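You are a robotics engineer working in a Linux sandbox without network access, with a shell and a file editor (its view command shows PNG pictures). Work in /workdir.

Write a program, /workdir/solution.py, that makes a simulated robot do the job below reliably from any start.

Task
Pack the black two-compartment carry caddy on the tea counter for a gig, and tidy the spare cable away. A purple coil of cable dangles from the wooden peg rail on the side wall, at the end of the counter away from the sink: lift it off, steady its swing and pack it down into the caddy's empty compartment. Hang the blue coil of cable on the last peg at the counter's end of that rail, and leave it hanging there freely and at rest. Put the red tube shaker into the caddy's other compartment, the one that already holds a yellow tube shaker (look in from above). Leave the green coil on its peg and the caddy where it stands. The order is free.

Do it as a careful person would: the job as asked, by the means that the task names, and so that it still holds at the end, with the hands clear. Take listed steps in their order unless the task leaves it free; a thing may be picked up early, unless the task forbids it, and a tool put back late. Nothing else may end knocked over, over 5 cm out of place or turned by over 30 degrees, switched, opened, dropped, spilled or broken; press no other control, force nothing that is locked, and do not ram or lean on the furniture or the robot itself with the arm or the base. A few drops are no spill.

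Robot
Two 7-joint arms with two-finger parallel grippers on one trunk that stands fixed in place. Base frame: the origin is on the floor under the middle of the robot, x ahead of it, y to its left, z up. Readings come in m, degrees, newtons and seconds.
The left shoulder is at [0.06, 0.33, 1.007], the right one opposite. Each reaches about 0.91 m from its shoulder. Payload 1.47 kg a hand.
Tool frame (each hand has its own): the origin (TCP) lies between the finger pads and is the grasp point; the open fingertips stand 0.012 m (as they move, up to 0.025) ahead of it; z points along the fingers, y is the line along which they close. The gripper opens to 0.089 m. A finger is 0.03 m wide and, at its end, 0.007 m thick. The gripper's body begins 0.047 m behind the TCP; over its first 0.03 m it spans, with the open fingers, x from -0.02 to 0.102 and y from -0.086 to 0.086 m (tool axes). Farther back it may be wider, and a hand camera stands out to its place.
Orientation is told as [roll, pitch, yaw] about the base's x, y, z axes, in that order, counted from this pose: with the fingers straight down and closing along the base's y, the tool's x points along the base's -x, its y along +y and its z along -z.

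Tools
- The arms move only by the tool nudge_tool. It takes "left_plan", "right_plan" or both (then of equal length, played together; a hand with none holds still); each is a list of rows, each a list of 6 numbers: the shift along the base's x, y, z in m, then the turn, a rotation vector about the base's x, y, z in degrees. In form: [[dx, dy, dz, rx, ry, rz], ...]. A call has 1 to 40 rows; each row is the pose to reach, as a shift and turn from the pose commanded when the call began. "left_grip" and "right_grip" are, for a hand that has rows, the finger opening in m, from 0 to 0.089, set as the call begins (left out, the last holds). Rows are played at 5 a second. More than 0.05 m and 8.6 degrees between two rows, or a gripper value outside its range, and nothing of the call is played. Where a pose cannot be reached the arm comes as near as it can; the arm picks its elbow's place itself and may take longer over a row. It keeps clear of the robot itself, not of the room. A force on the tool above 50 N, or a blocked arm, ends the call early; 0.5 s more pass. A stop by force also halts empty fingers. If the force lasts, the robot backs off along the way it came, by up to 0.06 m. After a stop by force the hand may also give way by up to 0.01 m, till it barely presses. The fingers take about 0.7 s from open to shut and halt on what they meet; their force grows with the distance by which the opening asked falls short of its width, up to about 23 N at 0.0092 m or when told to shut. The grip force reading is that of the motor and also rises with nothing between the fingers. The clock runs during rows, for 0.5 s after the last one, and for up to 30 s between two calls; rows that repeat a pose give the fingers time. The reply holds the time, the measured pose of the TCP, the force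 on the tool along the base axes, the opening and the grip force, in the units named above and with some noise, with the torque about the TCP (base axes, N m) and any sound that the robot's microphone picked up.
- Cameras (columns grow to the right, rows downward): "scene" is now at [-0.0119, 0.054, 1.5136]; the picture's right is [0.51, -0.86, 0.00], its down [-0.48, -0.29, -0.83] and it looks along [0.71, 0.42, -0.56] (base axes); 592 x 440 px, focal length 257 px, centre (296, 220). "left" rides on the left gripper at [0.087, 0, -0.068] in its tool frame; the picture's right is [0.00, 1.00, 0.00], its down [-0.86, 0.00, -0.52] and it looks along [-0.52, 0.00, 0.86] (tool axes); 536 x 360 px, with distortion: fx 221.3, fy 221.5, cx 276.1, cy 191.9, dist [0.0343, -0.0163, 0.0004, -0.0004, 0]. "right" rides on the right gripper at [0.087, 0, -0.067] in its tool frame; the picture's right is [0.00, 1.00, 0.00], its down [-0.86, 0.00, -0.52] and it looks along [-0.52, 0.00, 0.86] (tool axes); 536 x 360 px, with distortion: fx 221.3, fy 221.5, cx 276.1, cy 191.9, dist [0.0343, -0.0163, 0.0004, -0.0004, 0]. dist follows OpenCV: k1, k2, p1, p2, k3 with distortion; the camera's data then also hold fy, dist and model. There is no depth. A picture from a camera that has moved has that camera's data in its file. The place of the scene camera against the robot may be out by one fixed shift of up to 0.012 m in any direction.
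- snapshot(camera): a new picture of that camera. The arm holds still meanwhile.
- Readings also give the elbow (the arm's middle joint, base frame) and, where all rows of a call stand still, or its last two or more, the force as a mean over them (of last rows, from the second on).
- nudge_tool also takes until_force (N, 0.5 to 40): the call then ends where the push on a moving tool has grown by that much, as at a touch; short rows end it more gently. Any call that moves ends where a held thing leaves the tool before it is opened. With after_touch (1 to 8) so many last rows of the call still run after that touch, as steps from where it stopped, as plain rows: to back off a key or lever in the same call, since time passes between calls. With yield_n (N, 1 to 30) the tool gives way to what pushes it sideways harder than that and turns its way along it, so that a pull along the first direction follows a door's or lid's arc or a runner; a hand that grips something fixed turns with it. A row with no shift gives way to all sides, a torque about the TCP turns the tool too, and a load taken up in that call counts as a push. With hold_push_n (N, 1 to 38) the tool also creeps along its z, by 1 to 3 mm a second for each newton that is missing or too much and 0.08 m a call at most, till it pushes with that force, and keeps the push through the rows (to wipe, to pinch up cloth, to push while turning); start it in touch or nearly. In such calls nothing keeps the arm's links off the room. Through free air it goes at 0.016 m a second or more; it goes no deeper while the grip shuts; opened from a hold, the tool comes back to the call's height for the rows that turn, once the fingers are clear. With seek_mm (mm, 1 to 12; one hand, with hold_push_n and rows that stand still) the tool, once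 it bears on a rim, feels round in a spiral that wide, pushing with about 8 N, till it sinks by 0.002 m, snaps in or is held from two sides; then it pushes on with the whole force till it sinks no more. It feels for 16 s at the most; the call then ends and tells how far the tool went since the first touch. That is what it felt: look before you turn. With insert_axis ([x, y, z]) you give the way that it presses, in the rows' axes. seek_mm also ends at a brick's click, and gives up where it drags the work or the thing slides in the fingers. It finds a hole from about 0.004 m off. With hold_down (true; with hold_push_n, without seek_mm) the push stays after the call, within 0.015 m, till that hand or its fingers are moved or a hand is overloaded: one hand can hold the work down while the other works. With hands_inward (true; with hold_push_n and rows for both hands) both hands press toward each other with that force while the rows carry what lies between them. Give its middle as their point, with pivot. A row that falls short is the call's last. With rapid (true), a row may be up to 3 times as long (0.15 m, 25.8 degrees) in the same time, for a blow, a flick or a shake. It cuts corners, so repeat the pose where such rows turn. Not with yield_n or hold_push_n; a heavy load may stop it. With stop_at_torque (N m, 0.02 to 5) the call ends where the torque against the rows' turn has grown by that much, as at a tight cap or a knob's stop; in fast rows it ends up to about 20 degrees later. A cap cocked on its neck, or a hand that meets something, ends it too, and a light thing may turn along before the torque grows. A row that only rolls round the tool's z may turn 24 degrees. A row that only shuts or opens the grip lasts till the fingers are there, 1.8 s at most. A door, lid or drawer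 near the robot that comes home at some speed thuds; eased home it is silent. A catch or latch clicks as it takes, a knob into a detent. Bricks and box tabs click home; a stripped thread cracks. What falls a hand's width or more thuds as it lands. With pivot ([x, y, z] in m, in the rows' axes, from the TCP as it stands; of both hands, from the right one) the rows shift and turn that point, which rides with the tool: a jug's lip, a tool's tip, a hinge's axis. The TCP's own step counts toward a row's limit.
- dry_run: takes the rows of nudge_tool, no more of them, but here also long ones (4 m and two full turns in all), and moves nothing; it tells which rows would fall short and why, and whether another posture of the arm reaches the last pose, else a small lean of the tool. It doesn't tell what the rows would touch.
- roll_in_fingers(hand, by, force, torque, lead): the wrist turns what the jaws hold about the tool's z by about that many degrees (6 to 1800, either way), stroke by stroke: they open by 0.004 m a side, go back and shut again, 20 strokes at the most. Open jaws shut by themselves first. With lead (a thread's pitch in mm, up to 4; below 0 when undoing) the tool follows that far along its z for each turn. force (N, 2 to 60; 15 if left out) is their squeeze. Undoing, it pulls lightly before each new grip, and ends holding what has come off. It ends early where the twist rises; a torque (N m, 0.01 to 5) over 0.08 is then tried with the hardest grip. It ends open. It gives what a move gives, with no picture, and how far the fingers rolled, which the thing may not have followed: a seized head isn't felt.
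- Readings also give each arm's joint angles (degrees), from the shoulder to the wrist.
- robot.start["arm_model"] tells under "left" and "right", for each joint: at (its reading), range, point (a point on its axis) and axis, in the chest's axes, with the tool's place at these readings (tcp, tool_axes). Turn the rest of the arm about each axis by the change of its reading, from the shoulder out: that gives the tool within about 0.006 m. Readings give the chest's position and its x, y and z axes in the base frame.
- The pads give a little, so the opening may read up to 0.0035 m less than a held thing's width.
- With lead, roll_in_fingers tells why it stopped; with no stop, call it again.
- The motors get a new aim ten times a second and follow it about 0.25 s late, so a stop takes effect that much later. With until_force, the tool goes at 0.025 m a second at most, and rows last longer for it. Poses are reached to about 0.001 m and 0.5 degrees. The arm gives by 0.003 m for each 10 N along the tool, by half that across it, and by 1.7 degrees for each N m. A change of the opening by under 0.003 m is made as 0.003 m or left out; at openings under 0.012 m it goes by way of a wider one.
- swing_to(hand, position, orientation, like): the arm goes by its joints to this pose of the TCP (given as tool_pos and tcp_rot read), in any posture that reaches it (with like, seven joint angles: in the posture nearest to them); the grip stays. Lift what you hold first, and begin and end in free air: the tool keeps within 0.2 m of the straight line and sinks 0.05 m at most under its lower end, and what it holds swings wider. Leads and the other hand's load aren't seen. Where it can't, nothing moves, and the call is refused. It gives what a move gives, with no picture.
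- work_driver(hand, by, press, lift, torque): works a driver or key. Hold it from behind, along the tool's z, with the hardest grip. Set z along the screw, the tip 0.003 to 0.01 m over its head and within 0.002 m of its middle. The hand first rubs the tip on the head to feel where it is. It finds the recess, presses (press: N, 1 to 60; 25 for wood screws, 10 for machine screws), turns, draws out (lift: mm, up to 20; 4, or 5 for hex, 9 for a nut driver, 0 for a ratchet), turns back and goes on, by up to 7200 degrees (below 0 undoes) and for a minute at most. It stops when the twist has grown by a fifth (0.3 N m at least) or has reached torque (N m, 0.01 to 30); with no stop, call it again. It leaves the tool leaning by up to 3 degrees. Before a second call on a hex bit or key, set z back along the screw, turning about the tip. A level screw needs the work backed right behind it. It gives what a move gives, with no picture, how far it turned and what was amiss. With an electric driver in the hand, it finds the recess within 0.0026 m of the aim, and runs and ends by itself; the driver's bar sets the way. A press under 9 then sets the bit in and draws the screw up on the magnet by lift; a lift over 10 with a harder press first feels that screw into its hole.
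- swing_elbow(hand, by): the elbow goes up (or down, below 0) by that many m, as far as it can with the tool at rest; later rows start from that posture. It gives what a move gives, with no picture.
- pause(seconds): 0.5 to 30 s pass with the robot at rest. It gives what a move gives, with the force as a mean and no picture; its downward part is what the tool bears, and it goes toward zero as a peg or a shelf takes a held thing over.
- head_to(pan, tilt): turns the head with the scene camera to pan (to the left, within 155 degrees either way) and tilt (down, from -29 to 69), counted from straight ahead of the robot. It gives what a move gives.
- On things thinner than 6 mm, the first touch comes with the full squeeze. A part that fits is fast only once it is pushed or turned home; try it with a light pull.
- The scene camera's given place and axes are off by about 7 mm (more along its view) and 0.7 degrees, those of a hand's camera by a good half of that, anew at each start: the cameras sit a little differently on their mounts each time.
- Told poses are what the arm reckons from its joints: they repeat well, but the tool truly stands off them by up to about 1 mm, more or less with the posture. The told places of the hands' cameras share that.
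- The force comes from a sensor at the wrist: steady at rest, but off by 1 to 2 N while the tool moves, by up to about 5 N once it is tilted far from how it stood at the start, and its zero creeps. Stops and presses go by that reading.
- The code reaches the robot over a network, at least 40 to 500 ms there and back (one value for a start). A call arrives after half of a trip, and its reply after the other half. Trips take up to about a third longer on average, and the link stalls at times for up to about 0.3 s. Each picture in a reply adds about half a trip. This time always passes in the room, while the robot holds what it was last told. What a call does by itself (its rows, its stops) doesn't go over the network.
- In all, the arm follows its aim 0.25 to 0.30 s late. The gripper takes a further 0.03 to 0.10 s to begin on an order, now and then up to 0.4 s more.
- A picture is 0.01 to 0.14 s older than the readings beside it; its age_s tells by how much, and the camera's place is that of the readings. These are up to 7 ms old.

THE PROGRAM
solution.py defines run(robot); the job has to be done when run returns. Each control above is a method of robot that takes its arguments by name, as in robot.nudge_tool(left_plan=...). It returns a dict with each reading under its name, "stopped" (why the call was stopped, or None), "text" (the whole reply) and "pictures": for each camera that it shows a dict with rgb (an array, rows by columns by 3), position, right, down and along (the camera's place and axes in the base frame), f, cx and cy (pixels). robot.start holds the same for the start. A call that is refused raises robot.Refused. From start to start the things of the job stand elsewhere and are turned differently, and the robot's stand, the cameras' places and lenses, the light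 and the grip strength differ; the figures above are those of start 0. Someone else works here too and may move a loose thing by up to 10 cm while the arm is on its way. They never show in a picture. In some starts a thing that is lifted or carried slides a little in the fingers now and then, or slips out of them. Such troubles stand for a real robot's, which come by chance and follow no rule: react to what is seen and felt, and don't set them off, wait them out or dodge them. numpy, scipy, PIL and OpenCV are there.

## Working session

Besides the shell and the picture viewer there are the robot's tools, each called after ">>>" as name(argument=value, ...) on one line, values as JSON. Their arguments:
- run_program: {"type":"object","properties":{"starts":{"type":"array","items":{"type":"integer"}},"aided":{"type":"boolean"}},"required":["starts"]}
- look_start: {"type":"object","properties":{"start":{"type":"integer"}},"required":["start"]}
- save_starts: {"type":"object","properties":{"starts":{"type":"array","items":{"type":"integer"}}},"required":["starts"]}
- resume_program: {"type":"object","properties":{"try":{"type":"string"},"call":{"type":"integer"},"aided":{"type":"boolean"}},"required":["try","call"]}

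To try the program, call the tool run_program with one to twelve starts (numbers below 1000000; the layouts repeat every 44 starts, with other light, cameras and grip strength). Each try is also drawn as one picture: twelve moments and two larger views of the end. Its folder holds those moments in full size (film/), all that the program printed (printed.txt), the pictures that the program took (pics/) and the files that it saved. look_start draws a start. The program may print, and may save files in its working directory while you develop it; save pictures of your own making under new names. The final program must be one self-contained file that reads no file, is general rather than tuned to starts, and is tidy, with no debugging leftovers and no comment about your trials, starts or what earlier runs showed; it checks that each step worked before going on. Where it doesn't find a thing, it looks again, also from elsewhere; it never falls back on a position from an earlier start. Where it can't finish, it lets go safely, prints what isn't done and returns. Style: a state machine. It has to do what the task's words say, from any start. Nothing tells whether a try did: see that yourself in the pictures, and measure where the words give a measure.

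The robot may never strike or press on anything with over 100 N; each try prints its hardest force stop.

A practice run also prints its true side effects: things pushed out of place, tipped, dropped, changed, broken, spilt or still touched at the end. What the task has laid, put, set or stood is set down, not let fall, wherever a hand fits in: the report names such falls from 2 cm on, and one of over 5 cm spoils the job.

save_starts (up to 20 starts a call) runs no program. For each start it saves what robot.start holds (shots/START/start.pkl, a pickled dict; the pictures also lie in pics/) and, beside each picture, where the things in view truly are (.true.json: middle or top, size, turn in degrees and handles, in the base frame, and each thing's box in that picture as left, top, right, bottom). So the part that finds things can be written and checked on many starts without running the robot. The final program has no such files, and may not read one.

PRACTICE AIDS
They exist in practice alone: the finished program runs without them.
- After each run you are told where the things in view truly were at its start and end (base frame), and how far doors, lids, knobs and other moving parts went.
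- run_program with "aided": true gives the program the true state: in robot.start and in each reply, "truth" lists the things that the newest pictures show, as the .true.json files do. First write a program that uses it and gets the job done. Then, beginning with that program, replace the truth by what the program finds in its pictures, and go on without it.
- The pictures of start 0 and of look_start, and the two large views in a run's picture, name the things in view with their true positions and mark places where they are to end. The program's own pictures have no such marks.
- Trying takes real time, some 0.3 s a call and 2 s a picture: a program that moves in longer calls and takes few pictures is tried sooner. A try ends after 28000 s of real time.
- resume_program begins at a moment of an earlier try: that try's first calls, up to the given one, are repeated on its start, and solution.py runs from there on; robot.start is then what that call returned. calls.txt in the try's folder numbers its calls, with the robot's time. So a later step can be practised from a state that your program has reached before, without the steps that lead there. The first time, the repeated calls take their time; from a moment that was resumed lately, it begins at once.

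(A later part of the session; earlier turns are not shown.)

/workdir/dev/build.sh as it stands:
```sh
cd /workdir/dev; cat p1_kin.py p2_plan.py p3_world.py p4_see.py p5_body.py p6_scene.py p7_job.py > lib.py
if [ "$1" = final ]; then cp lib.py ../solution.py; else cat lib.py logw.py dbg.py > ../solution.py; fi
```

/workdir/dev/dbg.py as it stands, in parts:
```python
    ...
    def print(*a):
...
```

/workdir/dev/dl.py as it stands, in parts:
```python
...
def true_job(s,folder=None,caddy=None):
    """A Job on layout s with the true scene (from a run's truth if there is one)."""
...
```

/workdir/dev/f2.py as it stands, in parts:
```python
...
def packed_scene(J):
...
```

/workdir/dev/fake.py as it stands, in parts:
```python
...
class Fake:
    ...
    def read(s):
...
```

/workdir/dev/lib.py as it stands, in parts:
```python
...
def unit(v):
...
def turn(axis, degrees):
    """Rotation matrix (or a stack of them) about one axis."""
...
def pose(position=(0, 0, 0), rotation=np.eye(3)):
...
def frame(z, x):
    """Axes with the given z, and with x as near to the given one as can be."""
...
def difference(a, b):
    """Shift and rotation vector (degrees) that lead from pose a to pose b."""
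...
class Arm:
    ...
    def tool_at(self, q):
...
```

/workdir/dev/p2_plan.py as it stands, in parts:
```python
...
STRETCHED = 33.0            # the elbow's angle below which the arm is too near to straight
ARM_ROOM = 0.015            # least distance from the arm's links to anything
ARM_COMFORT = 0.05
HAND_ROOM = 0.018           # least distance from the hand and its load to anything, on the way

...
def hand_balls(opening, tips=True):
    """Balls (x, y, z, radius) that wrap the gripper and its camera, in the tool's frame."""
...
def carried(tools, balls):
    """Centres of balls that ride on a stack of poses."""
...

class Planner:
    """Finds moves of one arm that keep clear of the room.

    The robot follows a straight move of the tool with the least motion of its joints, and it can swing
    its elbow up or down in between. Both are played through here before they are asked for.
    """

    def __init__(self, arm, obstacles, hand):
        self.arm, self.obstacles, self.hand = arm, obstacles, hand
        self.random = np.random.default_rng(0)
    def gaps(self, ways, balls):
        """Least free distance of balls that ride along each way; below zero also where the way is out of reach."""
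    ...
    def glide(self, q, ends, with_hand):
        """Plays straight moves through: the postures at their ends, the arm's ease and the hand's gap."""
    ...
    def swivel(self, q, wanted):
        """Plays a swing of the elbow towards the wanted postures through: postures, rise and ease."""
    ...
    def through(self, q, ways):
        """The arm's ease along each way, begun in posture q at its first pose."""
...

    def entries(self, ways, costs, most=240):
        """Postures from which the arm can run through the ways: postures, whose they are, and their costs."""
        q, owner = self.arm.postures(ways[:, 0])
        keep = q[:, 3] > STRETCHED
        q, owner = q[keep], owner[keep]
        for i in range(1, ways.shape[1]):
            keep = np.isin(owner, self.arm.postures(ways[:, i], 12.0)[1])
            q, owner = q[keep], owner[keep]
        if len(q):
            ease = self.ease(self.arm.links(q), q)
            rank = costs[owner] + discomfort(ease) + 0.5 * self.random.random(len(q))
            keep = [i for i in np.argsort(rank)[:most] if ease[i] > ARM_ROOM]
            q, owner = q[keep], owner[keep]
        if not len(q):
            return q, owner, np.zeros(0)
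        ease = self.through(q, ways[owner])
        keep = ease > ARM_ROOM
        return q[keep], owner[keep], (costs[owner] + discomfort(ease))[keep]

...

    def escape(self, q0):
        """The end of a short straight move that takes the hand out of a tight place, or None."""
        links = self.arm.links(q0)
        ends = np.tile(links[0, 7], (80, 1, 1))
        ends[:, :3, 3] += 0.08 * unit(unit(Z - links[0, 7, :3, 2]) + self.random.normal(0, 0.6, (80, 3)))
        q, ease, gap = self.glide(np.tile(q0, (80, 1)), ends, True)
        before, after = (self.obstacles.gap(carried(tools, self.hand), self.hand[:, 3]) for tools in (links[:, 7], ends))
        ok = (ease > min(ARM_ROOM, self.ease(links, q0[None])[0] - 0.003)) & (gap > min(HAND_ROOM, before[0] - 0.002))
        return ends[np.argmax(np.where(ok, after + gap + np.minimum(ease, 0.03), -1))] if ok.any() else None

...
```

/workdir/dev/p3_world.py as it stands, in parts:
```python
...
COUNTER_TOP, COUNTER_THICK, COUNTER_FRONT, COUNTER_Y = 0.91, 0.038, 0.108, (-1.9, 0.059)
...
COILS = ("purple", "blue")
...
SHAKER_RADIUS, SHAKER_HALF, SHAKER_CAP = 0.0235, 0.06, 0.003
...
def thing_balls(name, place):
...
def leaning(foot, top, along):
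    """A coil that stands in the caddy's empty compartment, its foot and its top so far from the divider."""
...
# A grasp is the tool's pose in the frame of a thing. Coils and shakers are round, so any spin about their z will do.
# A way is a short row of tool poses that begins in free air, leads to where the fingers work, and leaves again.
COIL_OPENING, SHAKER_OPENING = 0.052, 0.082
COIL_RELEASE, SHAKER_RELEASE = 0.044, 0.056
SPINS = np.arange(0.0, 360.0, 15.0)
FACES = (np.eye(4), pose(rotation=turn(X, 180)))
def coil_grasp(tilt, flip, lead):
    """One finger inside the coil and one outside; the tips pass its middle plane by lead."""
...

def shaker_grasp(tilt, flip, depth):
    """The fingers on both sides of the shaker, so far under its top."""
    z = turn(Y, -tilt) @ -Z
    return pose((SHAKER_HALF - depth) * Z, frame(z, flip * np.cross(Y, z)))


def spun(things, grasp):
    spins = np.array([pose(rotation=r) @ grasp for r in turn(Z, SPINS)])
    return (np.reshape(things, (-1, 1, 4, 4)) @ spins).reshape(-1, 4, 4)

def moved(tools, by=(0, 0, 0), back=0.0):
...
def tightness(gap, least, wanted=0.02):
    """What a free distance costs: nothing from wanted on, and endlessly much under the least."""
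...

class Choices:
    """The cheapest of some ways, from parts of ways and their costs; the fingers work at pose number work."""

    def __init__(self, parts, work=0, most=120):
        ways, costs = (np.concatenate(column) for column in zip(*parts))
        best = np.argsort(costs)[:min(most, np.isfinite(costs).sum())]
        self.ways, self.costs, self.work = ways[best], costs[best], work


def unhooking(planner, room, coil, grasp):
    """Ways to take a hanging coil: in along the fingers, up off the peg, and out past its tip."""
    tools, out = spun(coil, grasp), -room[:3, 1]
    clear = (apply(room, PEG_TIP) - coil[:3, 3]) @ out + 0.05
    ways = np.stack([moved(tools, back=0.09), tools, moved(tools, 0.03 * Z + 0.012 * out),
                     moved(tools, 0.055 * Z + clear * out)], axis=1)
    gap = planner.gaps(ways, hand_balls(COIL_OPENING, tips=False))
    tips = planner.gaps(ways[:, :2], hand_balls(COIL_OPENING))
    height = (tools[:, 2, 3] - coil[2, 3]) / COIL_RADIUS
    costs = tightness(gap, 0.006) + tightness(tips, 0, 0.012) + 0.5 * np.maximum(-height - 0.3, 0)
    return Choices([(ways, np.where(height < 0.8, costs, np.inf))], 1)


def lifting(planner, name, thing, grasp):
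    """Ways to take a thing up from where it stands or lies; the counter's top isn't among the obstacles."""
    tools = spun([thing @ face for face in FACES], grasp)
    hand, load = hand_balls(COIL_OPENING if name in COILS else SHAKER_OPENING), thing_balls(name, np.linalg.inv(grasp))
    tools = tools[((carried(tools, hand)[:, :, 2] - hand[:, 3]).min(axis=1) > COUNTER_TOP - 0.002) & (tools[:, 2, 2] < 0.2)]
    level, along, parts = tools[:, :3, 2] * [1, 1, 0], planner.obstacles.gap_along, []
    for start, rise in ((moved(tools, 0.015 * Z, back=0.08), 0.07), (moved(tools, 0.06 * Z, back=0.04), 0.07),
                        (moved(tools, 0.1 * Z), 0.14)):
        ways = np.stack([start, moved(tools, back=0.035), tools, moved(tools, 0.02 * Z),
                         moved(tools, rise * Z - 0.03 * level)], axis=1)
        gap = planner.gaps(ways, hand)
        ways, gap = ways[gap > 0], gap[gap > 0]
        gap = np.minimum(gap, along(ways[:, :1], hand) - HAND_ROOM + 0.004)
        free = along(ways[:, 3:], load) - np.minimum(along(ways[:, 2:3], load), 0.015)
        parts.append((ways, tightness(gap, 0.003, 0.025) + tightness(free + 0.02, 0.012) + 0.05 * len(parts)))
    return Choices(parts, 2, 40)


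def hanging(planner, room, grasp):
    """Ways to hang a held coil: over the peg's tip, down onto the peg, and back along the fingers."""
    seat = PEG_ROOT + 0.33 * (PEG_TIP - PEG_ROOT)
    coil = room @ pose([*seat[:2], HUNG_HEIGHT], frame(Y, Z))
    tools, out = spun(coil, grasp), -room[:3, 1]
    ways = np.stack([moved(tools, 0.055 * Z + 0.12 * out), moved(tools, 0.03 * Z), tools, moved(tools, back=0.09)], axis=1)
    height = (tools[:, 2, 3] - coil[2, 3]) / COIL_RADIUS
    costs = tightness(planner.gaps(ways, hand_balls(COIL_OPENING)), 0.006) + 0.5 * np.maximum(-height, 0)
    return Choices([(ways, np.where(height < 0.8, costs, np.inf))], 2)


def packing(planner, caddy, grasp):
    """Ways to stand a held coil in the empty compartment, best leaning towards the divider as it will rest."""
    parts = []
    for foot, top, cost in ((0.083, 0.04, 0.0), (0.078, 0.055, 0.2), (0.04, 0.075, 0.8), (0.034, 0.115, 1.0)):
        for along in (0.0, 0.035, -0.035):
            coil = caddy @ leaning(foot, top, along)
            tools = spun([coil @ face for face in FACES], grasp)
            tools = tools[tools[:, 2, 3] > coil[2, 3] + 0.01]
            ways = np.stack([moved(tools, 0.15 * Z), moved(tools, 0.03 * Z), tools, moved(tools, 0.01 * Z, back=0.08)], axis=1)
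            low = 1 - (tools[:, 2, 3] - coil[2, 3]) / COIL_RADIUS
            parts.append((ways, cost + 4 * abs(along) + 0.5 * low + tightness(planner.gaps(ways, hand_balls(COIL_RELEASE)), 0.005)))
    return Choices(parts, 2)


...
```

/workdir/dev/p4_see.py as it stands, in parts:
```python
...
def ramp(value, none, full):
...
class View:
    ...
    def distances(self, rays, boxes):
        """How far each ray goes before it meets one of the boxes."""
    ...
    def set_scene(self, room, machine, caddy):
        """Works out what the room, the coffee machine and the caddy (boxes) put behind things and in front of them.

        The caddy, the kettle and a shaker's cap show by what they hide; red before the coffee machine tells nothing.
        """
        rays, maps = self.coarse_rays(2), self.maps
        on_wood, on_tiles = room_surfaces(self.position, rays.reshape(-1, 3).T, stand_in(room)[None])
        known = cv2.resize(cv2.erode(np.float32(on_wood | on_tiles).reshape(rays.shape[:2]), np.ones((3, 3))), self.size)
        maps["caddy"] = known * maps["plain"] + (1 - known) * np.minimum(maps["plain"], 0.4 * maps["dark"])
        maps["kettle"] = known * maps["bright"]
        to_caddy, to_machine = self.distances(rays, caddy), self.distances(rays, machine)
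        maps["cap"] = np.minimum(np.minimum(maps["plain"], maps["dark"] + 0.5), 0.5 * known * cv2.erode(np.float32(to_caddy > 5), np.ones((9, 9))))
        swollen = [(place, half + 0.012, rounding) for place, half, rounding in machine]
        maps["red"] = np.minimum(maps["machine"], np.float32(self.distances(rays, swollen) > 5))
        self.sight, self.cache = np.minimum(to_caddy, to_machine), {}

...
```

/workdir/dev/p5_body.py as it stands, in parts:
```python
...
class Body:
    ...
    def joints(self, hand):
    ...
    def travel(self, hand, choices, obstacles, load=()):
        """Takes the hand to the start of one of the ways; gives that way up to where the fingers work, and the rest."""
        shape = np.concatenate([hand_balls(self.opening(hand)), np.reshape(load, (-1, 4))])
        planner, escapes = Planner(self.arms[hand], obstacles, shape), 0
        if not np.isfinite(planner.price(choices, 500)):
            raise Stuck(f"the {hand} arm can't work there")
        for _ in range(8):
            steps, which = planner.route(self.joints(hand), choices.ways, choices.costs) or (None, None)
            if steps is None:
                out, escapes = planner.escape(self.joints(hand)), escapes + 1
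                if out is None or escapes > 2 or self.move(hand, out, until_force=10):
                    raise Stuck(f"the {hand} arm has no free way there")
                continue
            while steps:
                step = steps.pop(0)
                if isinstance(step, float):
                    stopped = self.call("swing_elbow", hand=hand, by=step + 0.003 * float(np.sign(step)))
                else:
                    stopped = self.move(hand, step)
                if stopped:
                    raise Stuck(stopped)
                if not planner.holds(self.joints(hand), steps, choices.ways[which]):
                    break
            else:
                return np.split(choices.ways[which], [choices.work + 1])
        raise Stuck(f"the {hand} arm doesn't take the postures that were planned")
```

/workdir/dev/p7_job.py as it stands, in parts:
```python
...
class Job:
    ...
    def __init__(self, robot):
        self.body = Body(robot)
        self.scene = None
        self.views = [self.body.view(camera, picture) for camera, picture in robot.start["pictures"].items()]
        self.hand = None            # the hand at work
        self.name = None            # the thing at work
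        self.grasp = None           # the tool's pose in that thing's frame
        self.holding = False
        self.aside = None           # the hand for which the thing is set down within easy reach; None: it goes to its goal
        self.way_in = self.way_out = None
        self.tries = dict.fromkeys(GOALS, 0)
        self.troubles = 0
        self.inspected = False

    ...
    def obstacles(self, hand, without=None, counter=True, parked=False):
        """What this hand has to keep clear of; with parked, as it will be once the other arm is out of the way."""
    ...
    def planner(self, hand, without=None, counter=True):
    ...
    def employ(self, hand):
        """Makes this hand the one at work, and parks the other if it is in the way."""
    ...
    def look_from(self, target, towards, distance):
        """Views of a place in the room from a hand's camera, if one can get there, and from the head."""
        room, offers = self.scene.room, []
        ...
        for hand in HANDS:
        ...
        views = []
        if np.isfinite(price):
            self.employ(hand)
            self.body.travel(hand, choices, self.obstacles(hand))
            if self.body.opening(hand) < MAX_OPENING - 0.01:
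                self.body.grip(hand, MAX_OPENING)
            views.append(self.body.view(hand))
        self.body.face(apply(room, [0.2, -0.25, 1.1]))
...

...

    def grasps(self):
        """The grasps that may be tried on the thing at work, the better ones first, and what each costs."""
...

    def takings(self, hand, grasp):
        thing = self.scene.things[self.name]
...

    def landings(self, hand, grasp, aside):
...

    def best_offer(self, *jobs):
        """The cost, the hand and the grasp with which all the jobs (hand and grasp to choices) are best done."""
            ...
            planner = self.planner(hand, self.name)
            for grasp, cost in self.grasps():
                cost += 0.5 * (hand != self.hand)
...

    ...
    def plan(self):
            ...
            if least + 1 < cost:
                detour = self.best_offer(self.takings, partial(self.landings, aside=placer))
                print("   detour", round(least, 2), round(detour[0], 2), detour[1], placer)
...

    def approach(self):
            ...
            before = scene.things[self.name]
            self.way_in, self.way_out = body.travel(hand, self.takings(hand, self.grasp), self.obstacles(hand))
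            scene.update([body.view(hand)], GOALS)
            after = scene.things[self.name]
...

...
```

View /tmp/m.png

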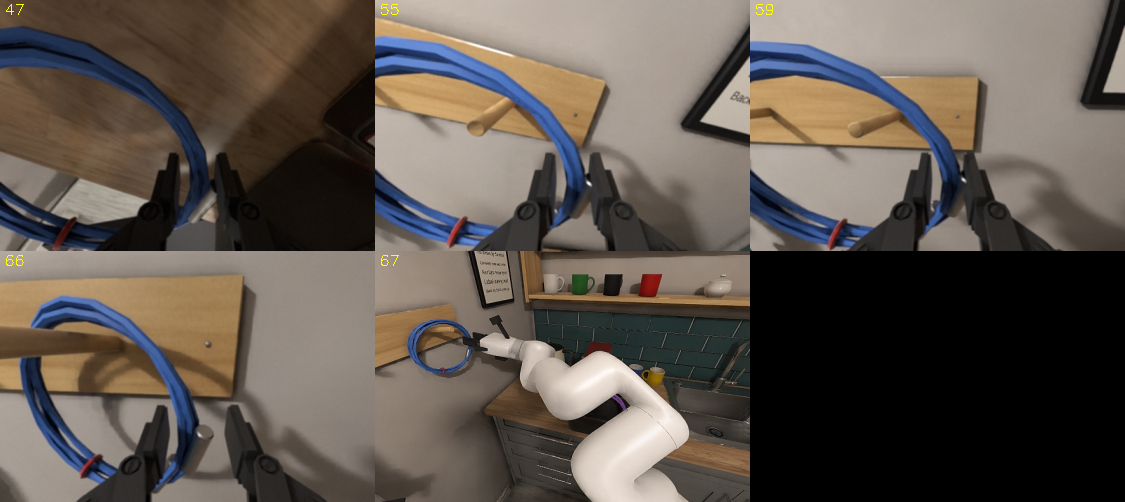

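```bash
cd /workdir/dev; cp -r . /tmp/dev_backup_1 2>/dev/null; python3 - <<'E'
def sub(s,a,b,n=1):
    assert s.count(a)>=1,a
    assert n!=1 or s.count(a)==1,('many',a)
    return s.replace(a,b)
s=open('p2_plan.py').read()
s=sub(s,'''ARM_ROOM = 0.015            # least distance from the arm's links to anything
ARM_COMFORT = 0.05
''','''ARM_ROOM = 0.015            # least distance from the arm's links to anything, on the way
ARM_SQUEEZE = 0.005         # the same where the fingers work, if there is no better way
ARM_COMFORT = 0.05
''')
s=sub(s,'''class Planner:
''','''class Choices:
    """The cheapest of some ways, from parts of ways and their costs.

    A way is a short row of tool poses that begins in free air, leads to where the fingers work (pose number work),
    and leaves again. The sequel holds postures that the arm has to get to afterwards.
    """

    def __init__(self, parts, work=0, most=120):
        ways, costs = (np.concatenate(column) for column in zip(*parts))
        best = np.argsort(costs)[:min(most, np.isfinite(costs).sum())]
        self.ways, self.costs, self.work, self.sequel = ways[best], costs[best], work, ()

    def cost(self, which, q, ease):
        """What these ways cost when they are begun in these postures."""
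        onward = np.linalg.norm(q[:, None] - self.sequel, axis=2).min(axis=1) / 120 if len(self.sequel) else 0
        return self.costs[which] + discomfort(ease) + onward


class Planner:
''')
a=s.index("    def entries("); b=s.index("    def escape(")
s=s[:a]+'''    def entries(self, choices, most=60):
        """Postures from which the arm can run through the ways: postures, whose they are, and their costs."""
        ways = choices.ways
        q, owner = self.arm.postures(ways[:, 0])
        keep = q[:, 3] > STRETCHED
        q, owner = q[keep], owner[keep]
        for i in range(1, ways.shape[1]):
            keep = np.isin(owner, self.arm.postures(ways[:, i], 12.0)[1])
            q, owner = q[keep], owner[keep]
        if len(q):
            ease = self.ease(self.arm.links(q), q)
            rank = choices.cost(owner, q, ease) + 0.5 * self.random.random(len(q))
            keep = [i for i in np.argsort(rank) if ease[i] > ARM_ROOM][:most]
            q, owner = q[keep], owner[keep]
        if not len(q):
            return q, owner, np.zeros(0)
        ease = self.through(q, ways[owner])
        keep = ease > ARM_SQUEEZE
        return q[keep], owner[keep], choices.cost(owner, q, ease)[keep]

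    def price(self, choices, most=60):
        """The cost of the best way that the arm can take at all."""
        return min(self.entries(choices, most)[2], default=np.inf) if len(choices.costs) else np.inf

    def step_over(self, q0, choices):
        """A route of one short step, if some way begins close by and is nearly as good as any."""
        here, ways = self.arm.tool_at(q0), choices.ways
        apart = np.array([np.linalg.norm(shift) + np.linalg.norm(spin) / 300
                          for shift, spin in (difference(here, way[0]) for way in ways)])
        near = np.flatnonzero(apart < 0.09)
        if not len(near):
            return None
        q, ease, gap = self.glide(np.tile(q0, (len(near), 1)), ways[near, 0], True)
        ease = np.minimum(ease, self.through(q, ways[near]))
        cost = np.where((ease > 0.8 * ARM_SQUEEZE) & (gap > 0.005), choices.cost(near, q, ease) + 8 * apart[near], np.inf)
        which = near[np.argmin(cost)]
        return ([ways[which, 0]], which) if cost.min() < min(self.price(choices), 20) + 1.2 else None

    def route(self, q0, choices, rounds=9, width=70):
        """Steps that lead from posture q0 to the start of one of the ways, and which way that is."""
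        short = self.step_over(q0, choices)
        if short:
            return short
        goals, owner, price = self.entries(choices, 500)
        if not len(goals):
            return None
        need_ease, need_gap = self.needs(q0, 1, 0.002)
        price = price + np.linalg.norm(goals - q0, axis=1) / 200
        best = None
        for attempt in range(rounds):
            pick = np.argmin(price - self.random.gumbel(0, 0.15 + 0.08 * attempt, (width, len(goals))), axis=1)
            found = self.shoot(q0, goals[pick], choices, owner[pick], 1 + (attempt + 1) // 3 + attempt // 5,
                               0.5 + 0.2 * attempt, need_ease, need_gap)
            best = min(found + [best] * bool(best), key=lambda route: route[0], default=None)
            if best and (best[0] < price.min() + 0.5 + 0.25 * attempt or attempt >= 5):
                break
        return best and best[1:]

    def needs(self, q, share, leeway):
        """The ease and the gap that a move from this posture has to keep: the usual ones, or nearly what it has now."""
        links = self.arm.links(q)
        gap = self.obstacles.gap(carried(links[:, 7], self.hand), self.hand[:, 3])[0]
        return min(share * ARM_ROOM, self.ease(links, q[None])[0] - leeway), min(share * HAND_ROOM, gap - leeway)

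    def shoot(self, q0, goals, choices, which, stops, spread, need_ease, need_gap):
        """Plays random routes to the goals through; gives (cost, steps, which way) for those that keep clear."""
        n, ways = len(goals), choices.ways[which]
        q, here = np.tile(q0, (n, 1)), self.arm.tool_at(q0)
        alive, cost = np.arange(n), np.zeros(n)
        least, least_gap, steps = np.full(n, 1.0), np.full(n, 1.0), [[] for _ in range(n)]
        scale = spread * self.random.random((n, 1))
        for leg in range(stops + 2):
            share = min(leg / (stops + 1) + (0.3 if leg == 0 else 0), 1)
            wanted = q0 + (goals[alive] - q0) * share + self.random.normal(0, 25, q.shape) * scale[alive] * (share < 1)
            if leg:
                ends = ways[alive, 0]
                if leg <= stops:
                    ends = self.arm.links(wanted)[:, 7]
                    line = here[:3, 3] + (ways[alive, 0, :3, 3] - here[:3, 3]) * share
                    mix = self.random.random((len(q), 1)) ** 2
                    ends[:, :3, 3] = (line + mix * (ends[:, :3, 3] - line)
                                      + scale[alive] * self.random.normal(0.04 * Z, 0.1, line.shape))
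                shift = np.linalg.norm(ends[:, :3, 3] - self.arm.links(q)[:, 7, :3, 3], axis=1)
                after, ease, gap = self.glide(q, ends, True)
                cost[alive] += shift + np.linalg.norm(after - q, axis=1) / 400
                least[alive], least_gap[alive] = np.minimum(least[alive], ease), np.minimum(least_gap[alive], gap)
                for i, end in zip(alive, ends):
                    steps[i].append(end)
                keep = (ease > need_ease) & (gap > need_gap)
                q, alive, wanted = after[keep], alive[keep], wanted[keep]
                if not len(q):
                    return []
            swung, rise, ease = self.swivel(q, np.where(self.random.random((len(q), 1)) < 0.6, wanted, q))
            use = (rise != 0) & (ease > need_ease)
            q = np.where(use[:, None], swung, q)
            cost[alive] += 0.12 * use
            least[alive] = np.minimum(least[alive], np.where(use, ease, 1.0))
            for i, by in zip(alive[use], rise[use]):
                steps[i].append(float(by))
        ease = self.through(q, ways[alive])
        cost[alive] += choices.cost(which[alive], q, ease) + 0.7 * discomfort(least[alive]) + 0.5 * discomfort(least_gap[alive])
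        return [(cost[i], steps[i], which[i]) for i in alive[ease > ARM_SQUEEZE]]

    def escape(self, q0):
        """The end of a short straight move that takes the hand out of a tight place, or None."""
        here, count = self.arm.tool_at(q0), 160
        spins = Rotation.from_rotvec(self.random.normal(0, 8, (count, 3)) * self.random.random((count, 1)), degrees=True)
        shifts = 0.08 * unit(unit(Z - here[:3, 2]) + self.random.normal(0, 0.6, (count, 3)))
        ends = np.array([pose(here[:3, 3] + shift, spin @ here[:3, :3]) for shift, spin in zip(shifts, spins.as_matrix())])
        _, ease, gap = self.glide(np.tile(q0, (count, 1)), ends, True)
        need_ease, need_gap = self.needs(q0, 1, 0.003)
        room = self.obstacles.gap(carried(ends, self.hand), self.hand[:, 3]) + gap + np.minimum(ease, 0.03)
        ok = (ease > need_ease) & (gap > need_gap)
        return ends[np.argmax(np.where(ok, room, -1))] if ok.any() else None

    def holds(self, q, steps, way):
        """Whether the tool steps of a route, up to the next swing of the elbow, keep clear from posture q."""
        (need_ease, need_gap), q = self.needs(q, 0.7, 0.004), q[None]
        for step in steps:
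            if isinstance(step, float):
                return True
            q, ease, gap = self.glide(q, step[None], True)
            if ease[0] < need_ease or gap[0] < need_gap:
                return False
        return self.through(q, way[None])[0] > 0.6 * ARM_SQUEEZE


def discomfort(distance):
    return 1.5 * (1 - np.clip(distance / ARM_COMFORT, 0, 1)) ** 2 + 2 * (1 - np.clip(distance / ARM_ROOM, 0, 1))
'''
open('p2_plan.py','w').write(s)

s=open('p3_world.py').read()
a=s.index("class Choices:"); b=s.index("def unhooking(")
s=s[:a]+s[b:]
s=sub(s,"# A way is a short row of tool poses that begins in free air, leads to where the fingers work, and leaves again.\n","")
s=sub(s,"COIL_OPENING, SHAKER_OPENING = 0.052, 0.082","COIL_OPENING, SHAKER_OPENING = 0.052, 0.068")
s=sub(s,'''def shaker_grasp(tilt, flip, depth):
    """The fingers on both sides of the shaker, so far under its top."""
    z = turn(Y, -tilt) @ -Z
    return pose((SHAKER_HALF - depth) * Z, frame(z, flip * np.cross(Y, z)))


def spun(things, grasp):
    spins = np.array([pose(rotation=r) @ grasp for r in turn(Z, SPINS)])
''','''def shaker_grasp(tilt, flip, depth, short):
    """The fingers on both sides of the shaker, so far under its top, and so far short of its axis."""
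    z = turn(Y, -tilt) @ -Z
    return pose((SHAKER_HALF - depth) * Z - short * z, frame(z, flip * np.cross(Y, z)))


def spun(things, grasp, angles=SPINS):
    spins = np.array([pose(rotation=r) @ grasp for r in turn(Z, angles)])
''')
a=s.index("def lifting("); b=s.index("def hanging(")
s=s[:a]+'''def lifting(planner, name, thing, grasp):
    """Ways to take a thing up from where it stands or lies; the counter's top isn't among the obstacles.

    A hand that comes at a slant to a lying shaker stays a little higher, so that its lower finger clears the counter.
    """
    coil = name in COILS
    tools = spun([thing @ face for face in FACES], grasp, SPINS if coil else np.arange(0, 360, 7.5))
    hand, load = hand_balls(COIL_OPENING if coil else SHAKER_OPENING), thing_balls(name, np.linalg.inv(grasp))
    sunk = np.maximum(COUNTER_TOP - 0.001 - (carried(tools, hand)[:, :, 2] - hand[:, 3]).min(axis=1), 0)
    spare = 0.001 if coil else 0.012 - np.linalg.norm(grasp[:2, 3])
    use = (sunk < spare) & (tools[:, 2, 2] < 0.2)
    tools, sunk = moved(tools[use], np.outer(sunk[use], Z)), sunk[use]
    level, along, parts = tools[:, :3, 2] * [1, 1, 0], planner.obstacles.gap_along, []
    for start, end in ((moved(tools, 0.015 * Z, back=0.08), moved(tools, 0.07 * Z - 0.03 * level)),
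                       (moved(tools, 0.06 * Z, back=0.04), moved(tools, 0.07 * Z - 0.03 * level)),
                       (moved(tools, 0.1 * Z), moved(tools, 0.14 * Z - 0.03 * level)),
                       (moved(tools, 0.012 * Z, back=0.1), moved(tools, 0.025 * Z, back=0.1))):
        ways = np.stack([start, moved(tools, back=0.035), tools, moved(tools, 0.015 * Z), end], axis=1)
        gap = planner.gaps(ways, hand)
        ways, costs, gap = ways[gap > 0], 60 * sunk[gap > 0] + 0.05 * len(parts), gap[gap > 0]
        gap = np.minimum(gap, along(ways[:, :1], hand) - HAND_ROOM + 0.002)
        free = along(ways[:, 3:], load) - np.minimum(along(ways[:, 2:3], load), 0.015)
        parts.append((ways, costs + tightness(gap, 0.003, 0.025) + tightness(free + 0.02, 0.012)))
    return Choices(parts, 2, 60)


'''+s[b:]
s=sub(s,"(0.04, 0.075, 0.8), (0.034, 0.115, 1.0)):","(0.04, 0.075, 0.8), (0.034, 0.115, 1.0),\n                            (0.048, 0.125, 1.1), (0.062, 0.134, 1.3)):")
open('p3_world.py','w').write(s)

s=open('p4_see.py').read()
s=sub(s,'''        maps["red"] = np.minimum(maps["machine"], np.float32(self.distances(rays, swollen) > 5))
''','''        maps["red"] = np.minimum(maps["machine"], np.float32(self.distances(rays, swollen) >= to_caddy))
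''')
open('p4_see.py','w').write(s)

s=open('p5_body.py').read()
s=sub(s,"planner.route(self.joints(hand), choices.ways, choices.costs)","planner.route(self.joints(hand), choices)")
open('p5_body.py','w').write(s)

s=open('p7_job.py').read()
a=s.index("    def grasps("); b=s.index("    def takings(")
s=s[:a]+'''    def grasps(self, final):
        """The grasps that may be tried on the thing at work, the better ones first, and what each costs.

        A shaker fits into the caddy only in a steep grasp at its top; the others serve to bring it nearer.
        """
        if self.name in COILS:
            lead = 0.0105 if abs(self.scene.things[self.name][2, 2]) > 0.9 else 0.02
            grasps = [(coil_grasp(tilt, flip, lead), 0.003 * abs(tilt)) for tilt in range(-45, 46, 15) for flip in (1, -1)]
            edge_on = [ramp(-(grasp @ self.body.cameras["left"])[2, 3], 0.06, 0.01) for grasp, _ in grasps]
            grasps = [(grasp, cost + 0.5 * share) for (grasp, cost), share in zip(grasps, edge_on)]
        else:
            tilts, holds = (0, 10, 20, 30, 45), [(0.018, 0, 0), (0.005, 0, 0.4)]
            if not final:
                tilts += (55, 65, 75, 88)
                holds += [(0.035, 0, 0.1), (0.06, 0, 0.3), (0.02, 0.01, 0.5), (0.008, 0.01, 0.7)]
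            grasps = [(shaker_grasp(tilt, flip, depth, short), 0.004 * tilt + cost)
                      for tilt in tilts for flip in (1, -1)[:1 + bool(tilt)] for depth, short, cost in holds
                      if depth * np.cos(np.radians(tilt)) + SHAKER_RADIUS * np.sin(np.radians(tilt)) - short < 0.04]
        return sorted(grasps, key=lambda offer: offer[1])

'''+s[b:]
s=sub(s,"    def best_offer(self, *jobs):","    def best_offer(self, *jobs, final=True):")
s=sub(s,"in self.grasps():","in self.grasps(final):")
s=sub(s,"partial(self.landings, aside=placer))","partial(self.landings, aside=placer), final=False)")
s=sub(s,'''        self.employ(hand)
        self.grasp = grasp
        return self.approach
''','''        self.employ(hand)
        postures, _, costs = self.planner(hand, self.name).entries(self.landings(hand, grasp, self.aside), 200)
        self.grasp, self.sequel = grasp, postures[costs < costs.min(initial=99) + 0.6]
        return self.approach
''')
s=sub(s,'''            self.way_in, self.way_out = body.travel(hand, self.takings(hand, self.grasp), self.obstacles(hand))
''','''            choices = self.takings(hand, self.grasp)
            choices.sequel = self.sequel
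            self.way_in, self.way_out = body.travel(hand, choices, self.obstacles(hand))
''')
s=sub(s,'''        self.holding = False
        self.aside = None ''','''        self.sequel = ()            # postures in which the arm can bring the thing to its place
        self.holding = False
        self.aside = None ''')
open('p7_job.py','w').write(s)
E
sh build.sh
cat > f4.py <<'E'
from f2 import *
import builtins
# offline plan of the red (or all) on true scenes
def plan(J,name):
    out=[]; lib.print=lambda *a: out.append(' '.join(map(str,a)).strip()[:60]); J.name=name; J.employ=lambda h:setattr(J,'hand',h); t=time.time(); st=J.plan()
    g=J.grasp
    return '%s | %s | %.0fs'%('; '.join(out),'' if st.__name__!='approach' else 'aside %s tilt %.0f d %.3f s %.3f'%(J.aside,np.degrees(np.arccos(abs(g[2,2]))),0.06-g[2,3],np.hypot(*g[:2,3])) ,time.time()-t)
if __name__=='__main__':
  for s in map(int,sys.argv[2:]):
    J=true_job(s)
    if J is None: print(s,'no caddy'); continue
    for name in sys.argv[1].split(','):
        if name=='blue': J.scene.things['purple']=J.scene.caddy@leaning(0.083,0.02,0)
        if name=='red': packed_scene(J)
        print(s,plan(J,name),flush=True)
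E
(python3 f4.py red 4 12 40 0 > /tmp/a.txt 2>&1 &  python3 f4.py purple,red 5 28 > /tmp/b.txt 2>&1; wait); cat /tmp/a.txt /tmp/b.txt
```

```text
4 plan red None inf; detour 0.59 2.4 right right | aside right tilt 75 d 0.017 s 0.010 | 23s
12 plan red None inf; detour 2.22 3.48 right left | aside left tilt 55 d 0.002 s 0.008 | 20s
40 plan red None inf; detour 5.35 0.73 left left | aside left tilt 45 d 0.018 s 0.000 | 6s
0 plan red left 2.21; detour 0.97 0.58 left left | aside None tilt 10 d 0.018 s 0.000 | 34s
5 plan purple None inf; detour 3.47 inf None right; no arm reaches the purple thing with a grasp that is of use |  | 14s
5 plan red left 1.51 | aside None tilt 45 d 0.018 s 0.000 | 4s
28 plan purple right 0.76 | aside None tilt 30 d 0.068 s 0.086 | 14s
28 plan red right 1.39 | aside None tilt 30 d 0.018 s 0.000 | 10s
```

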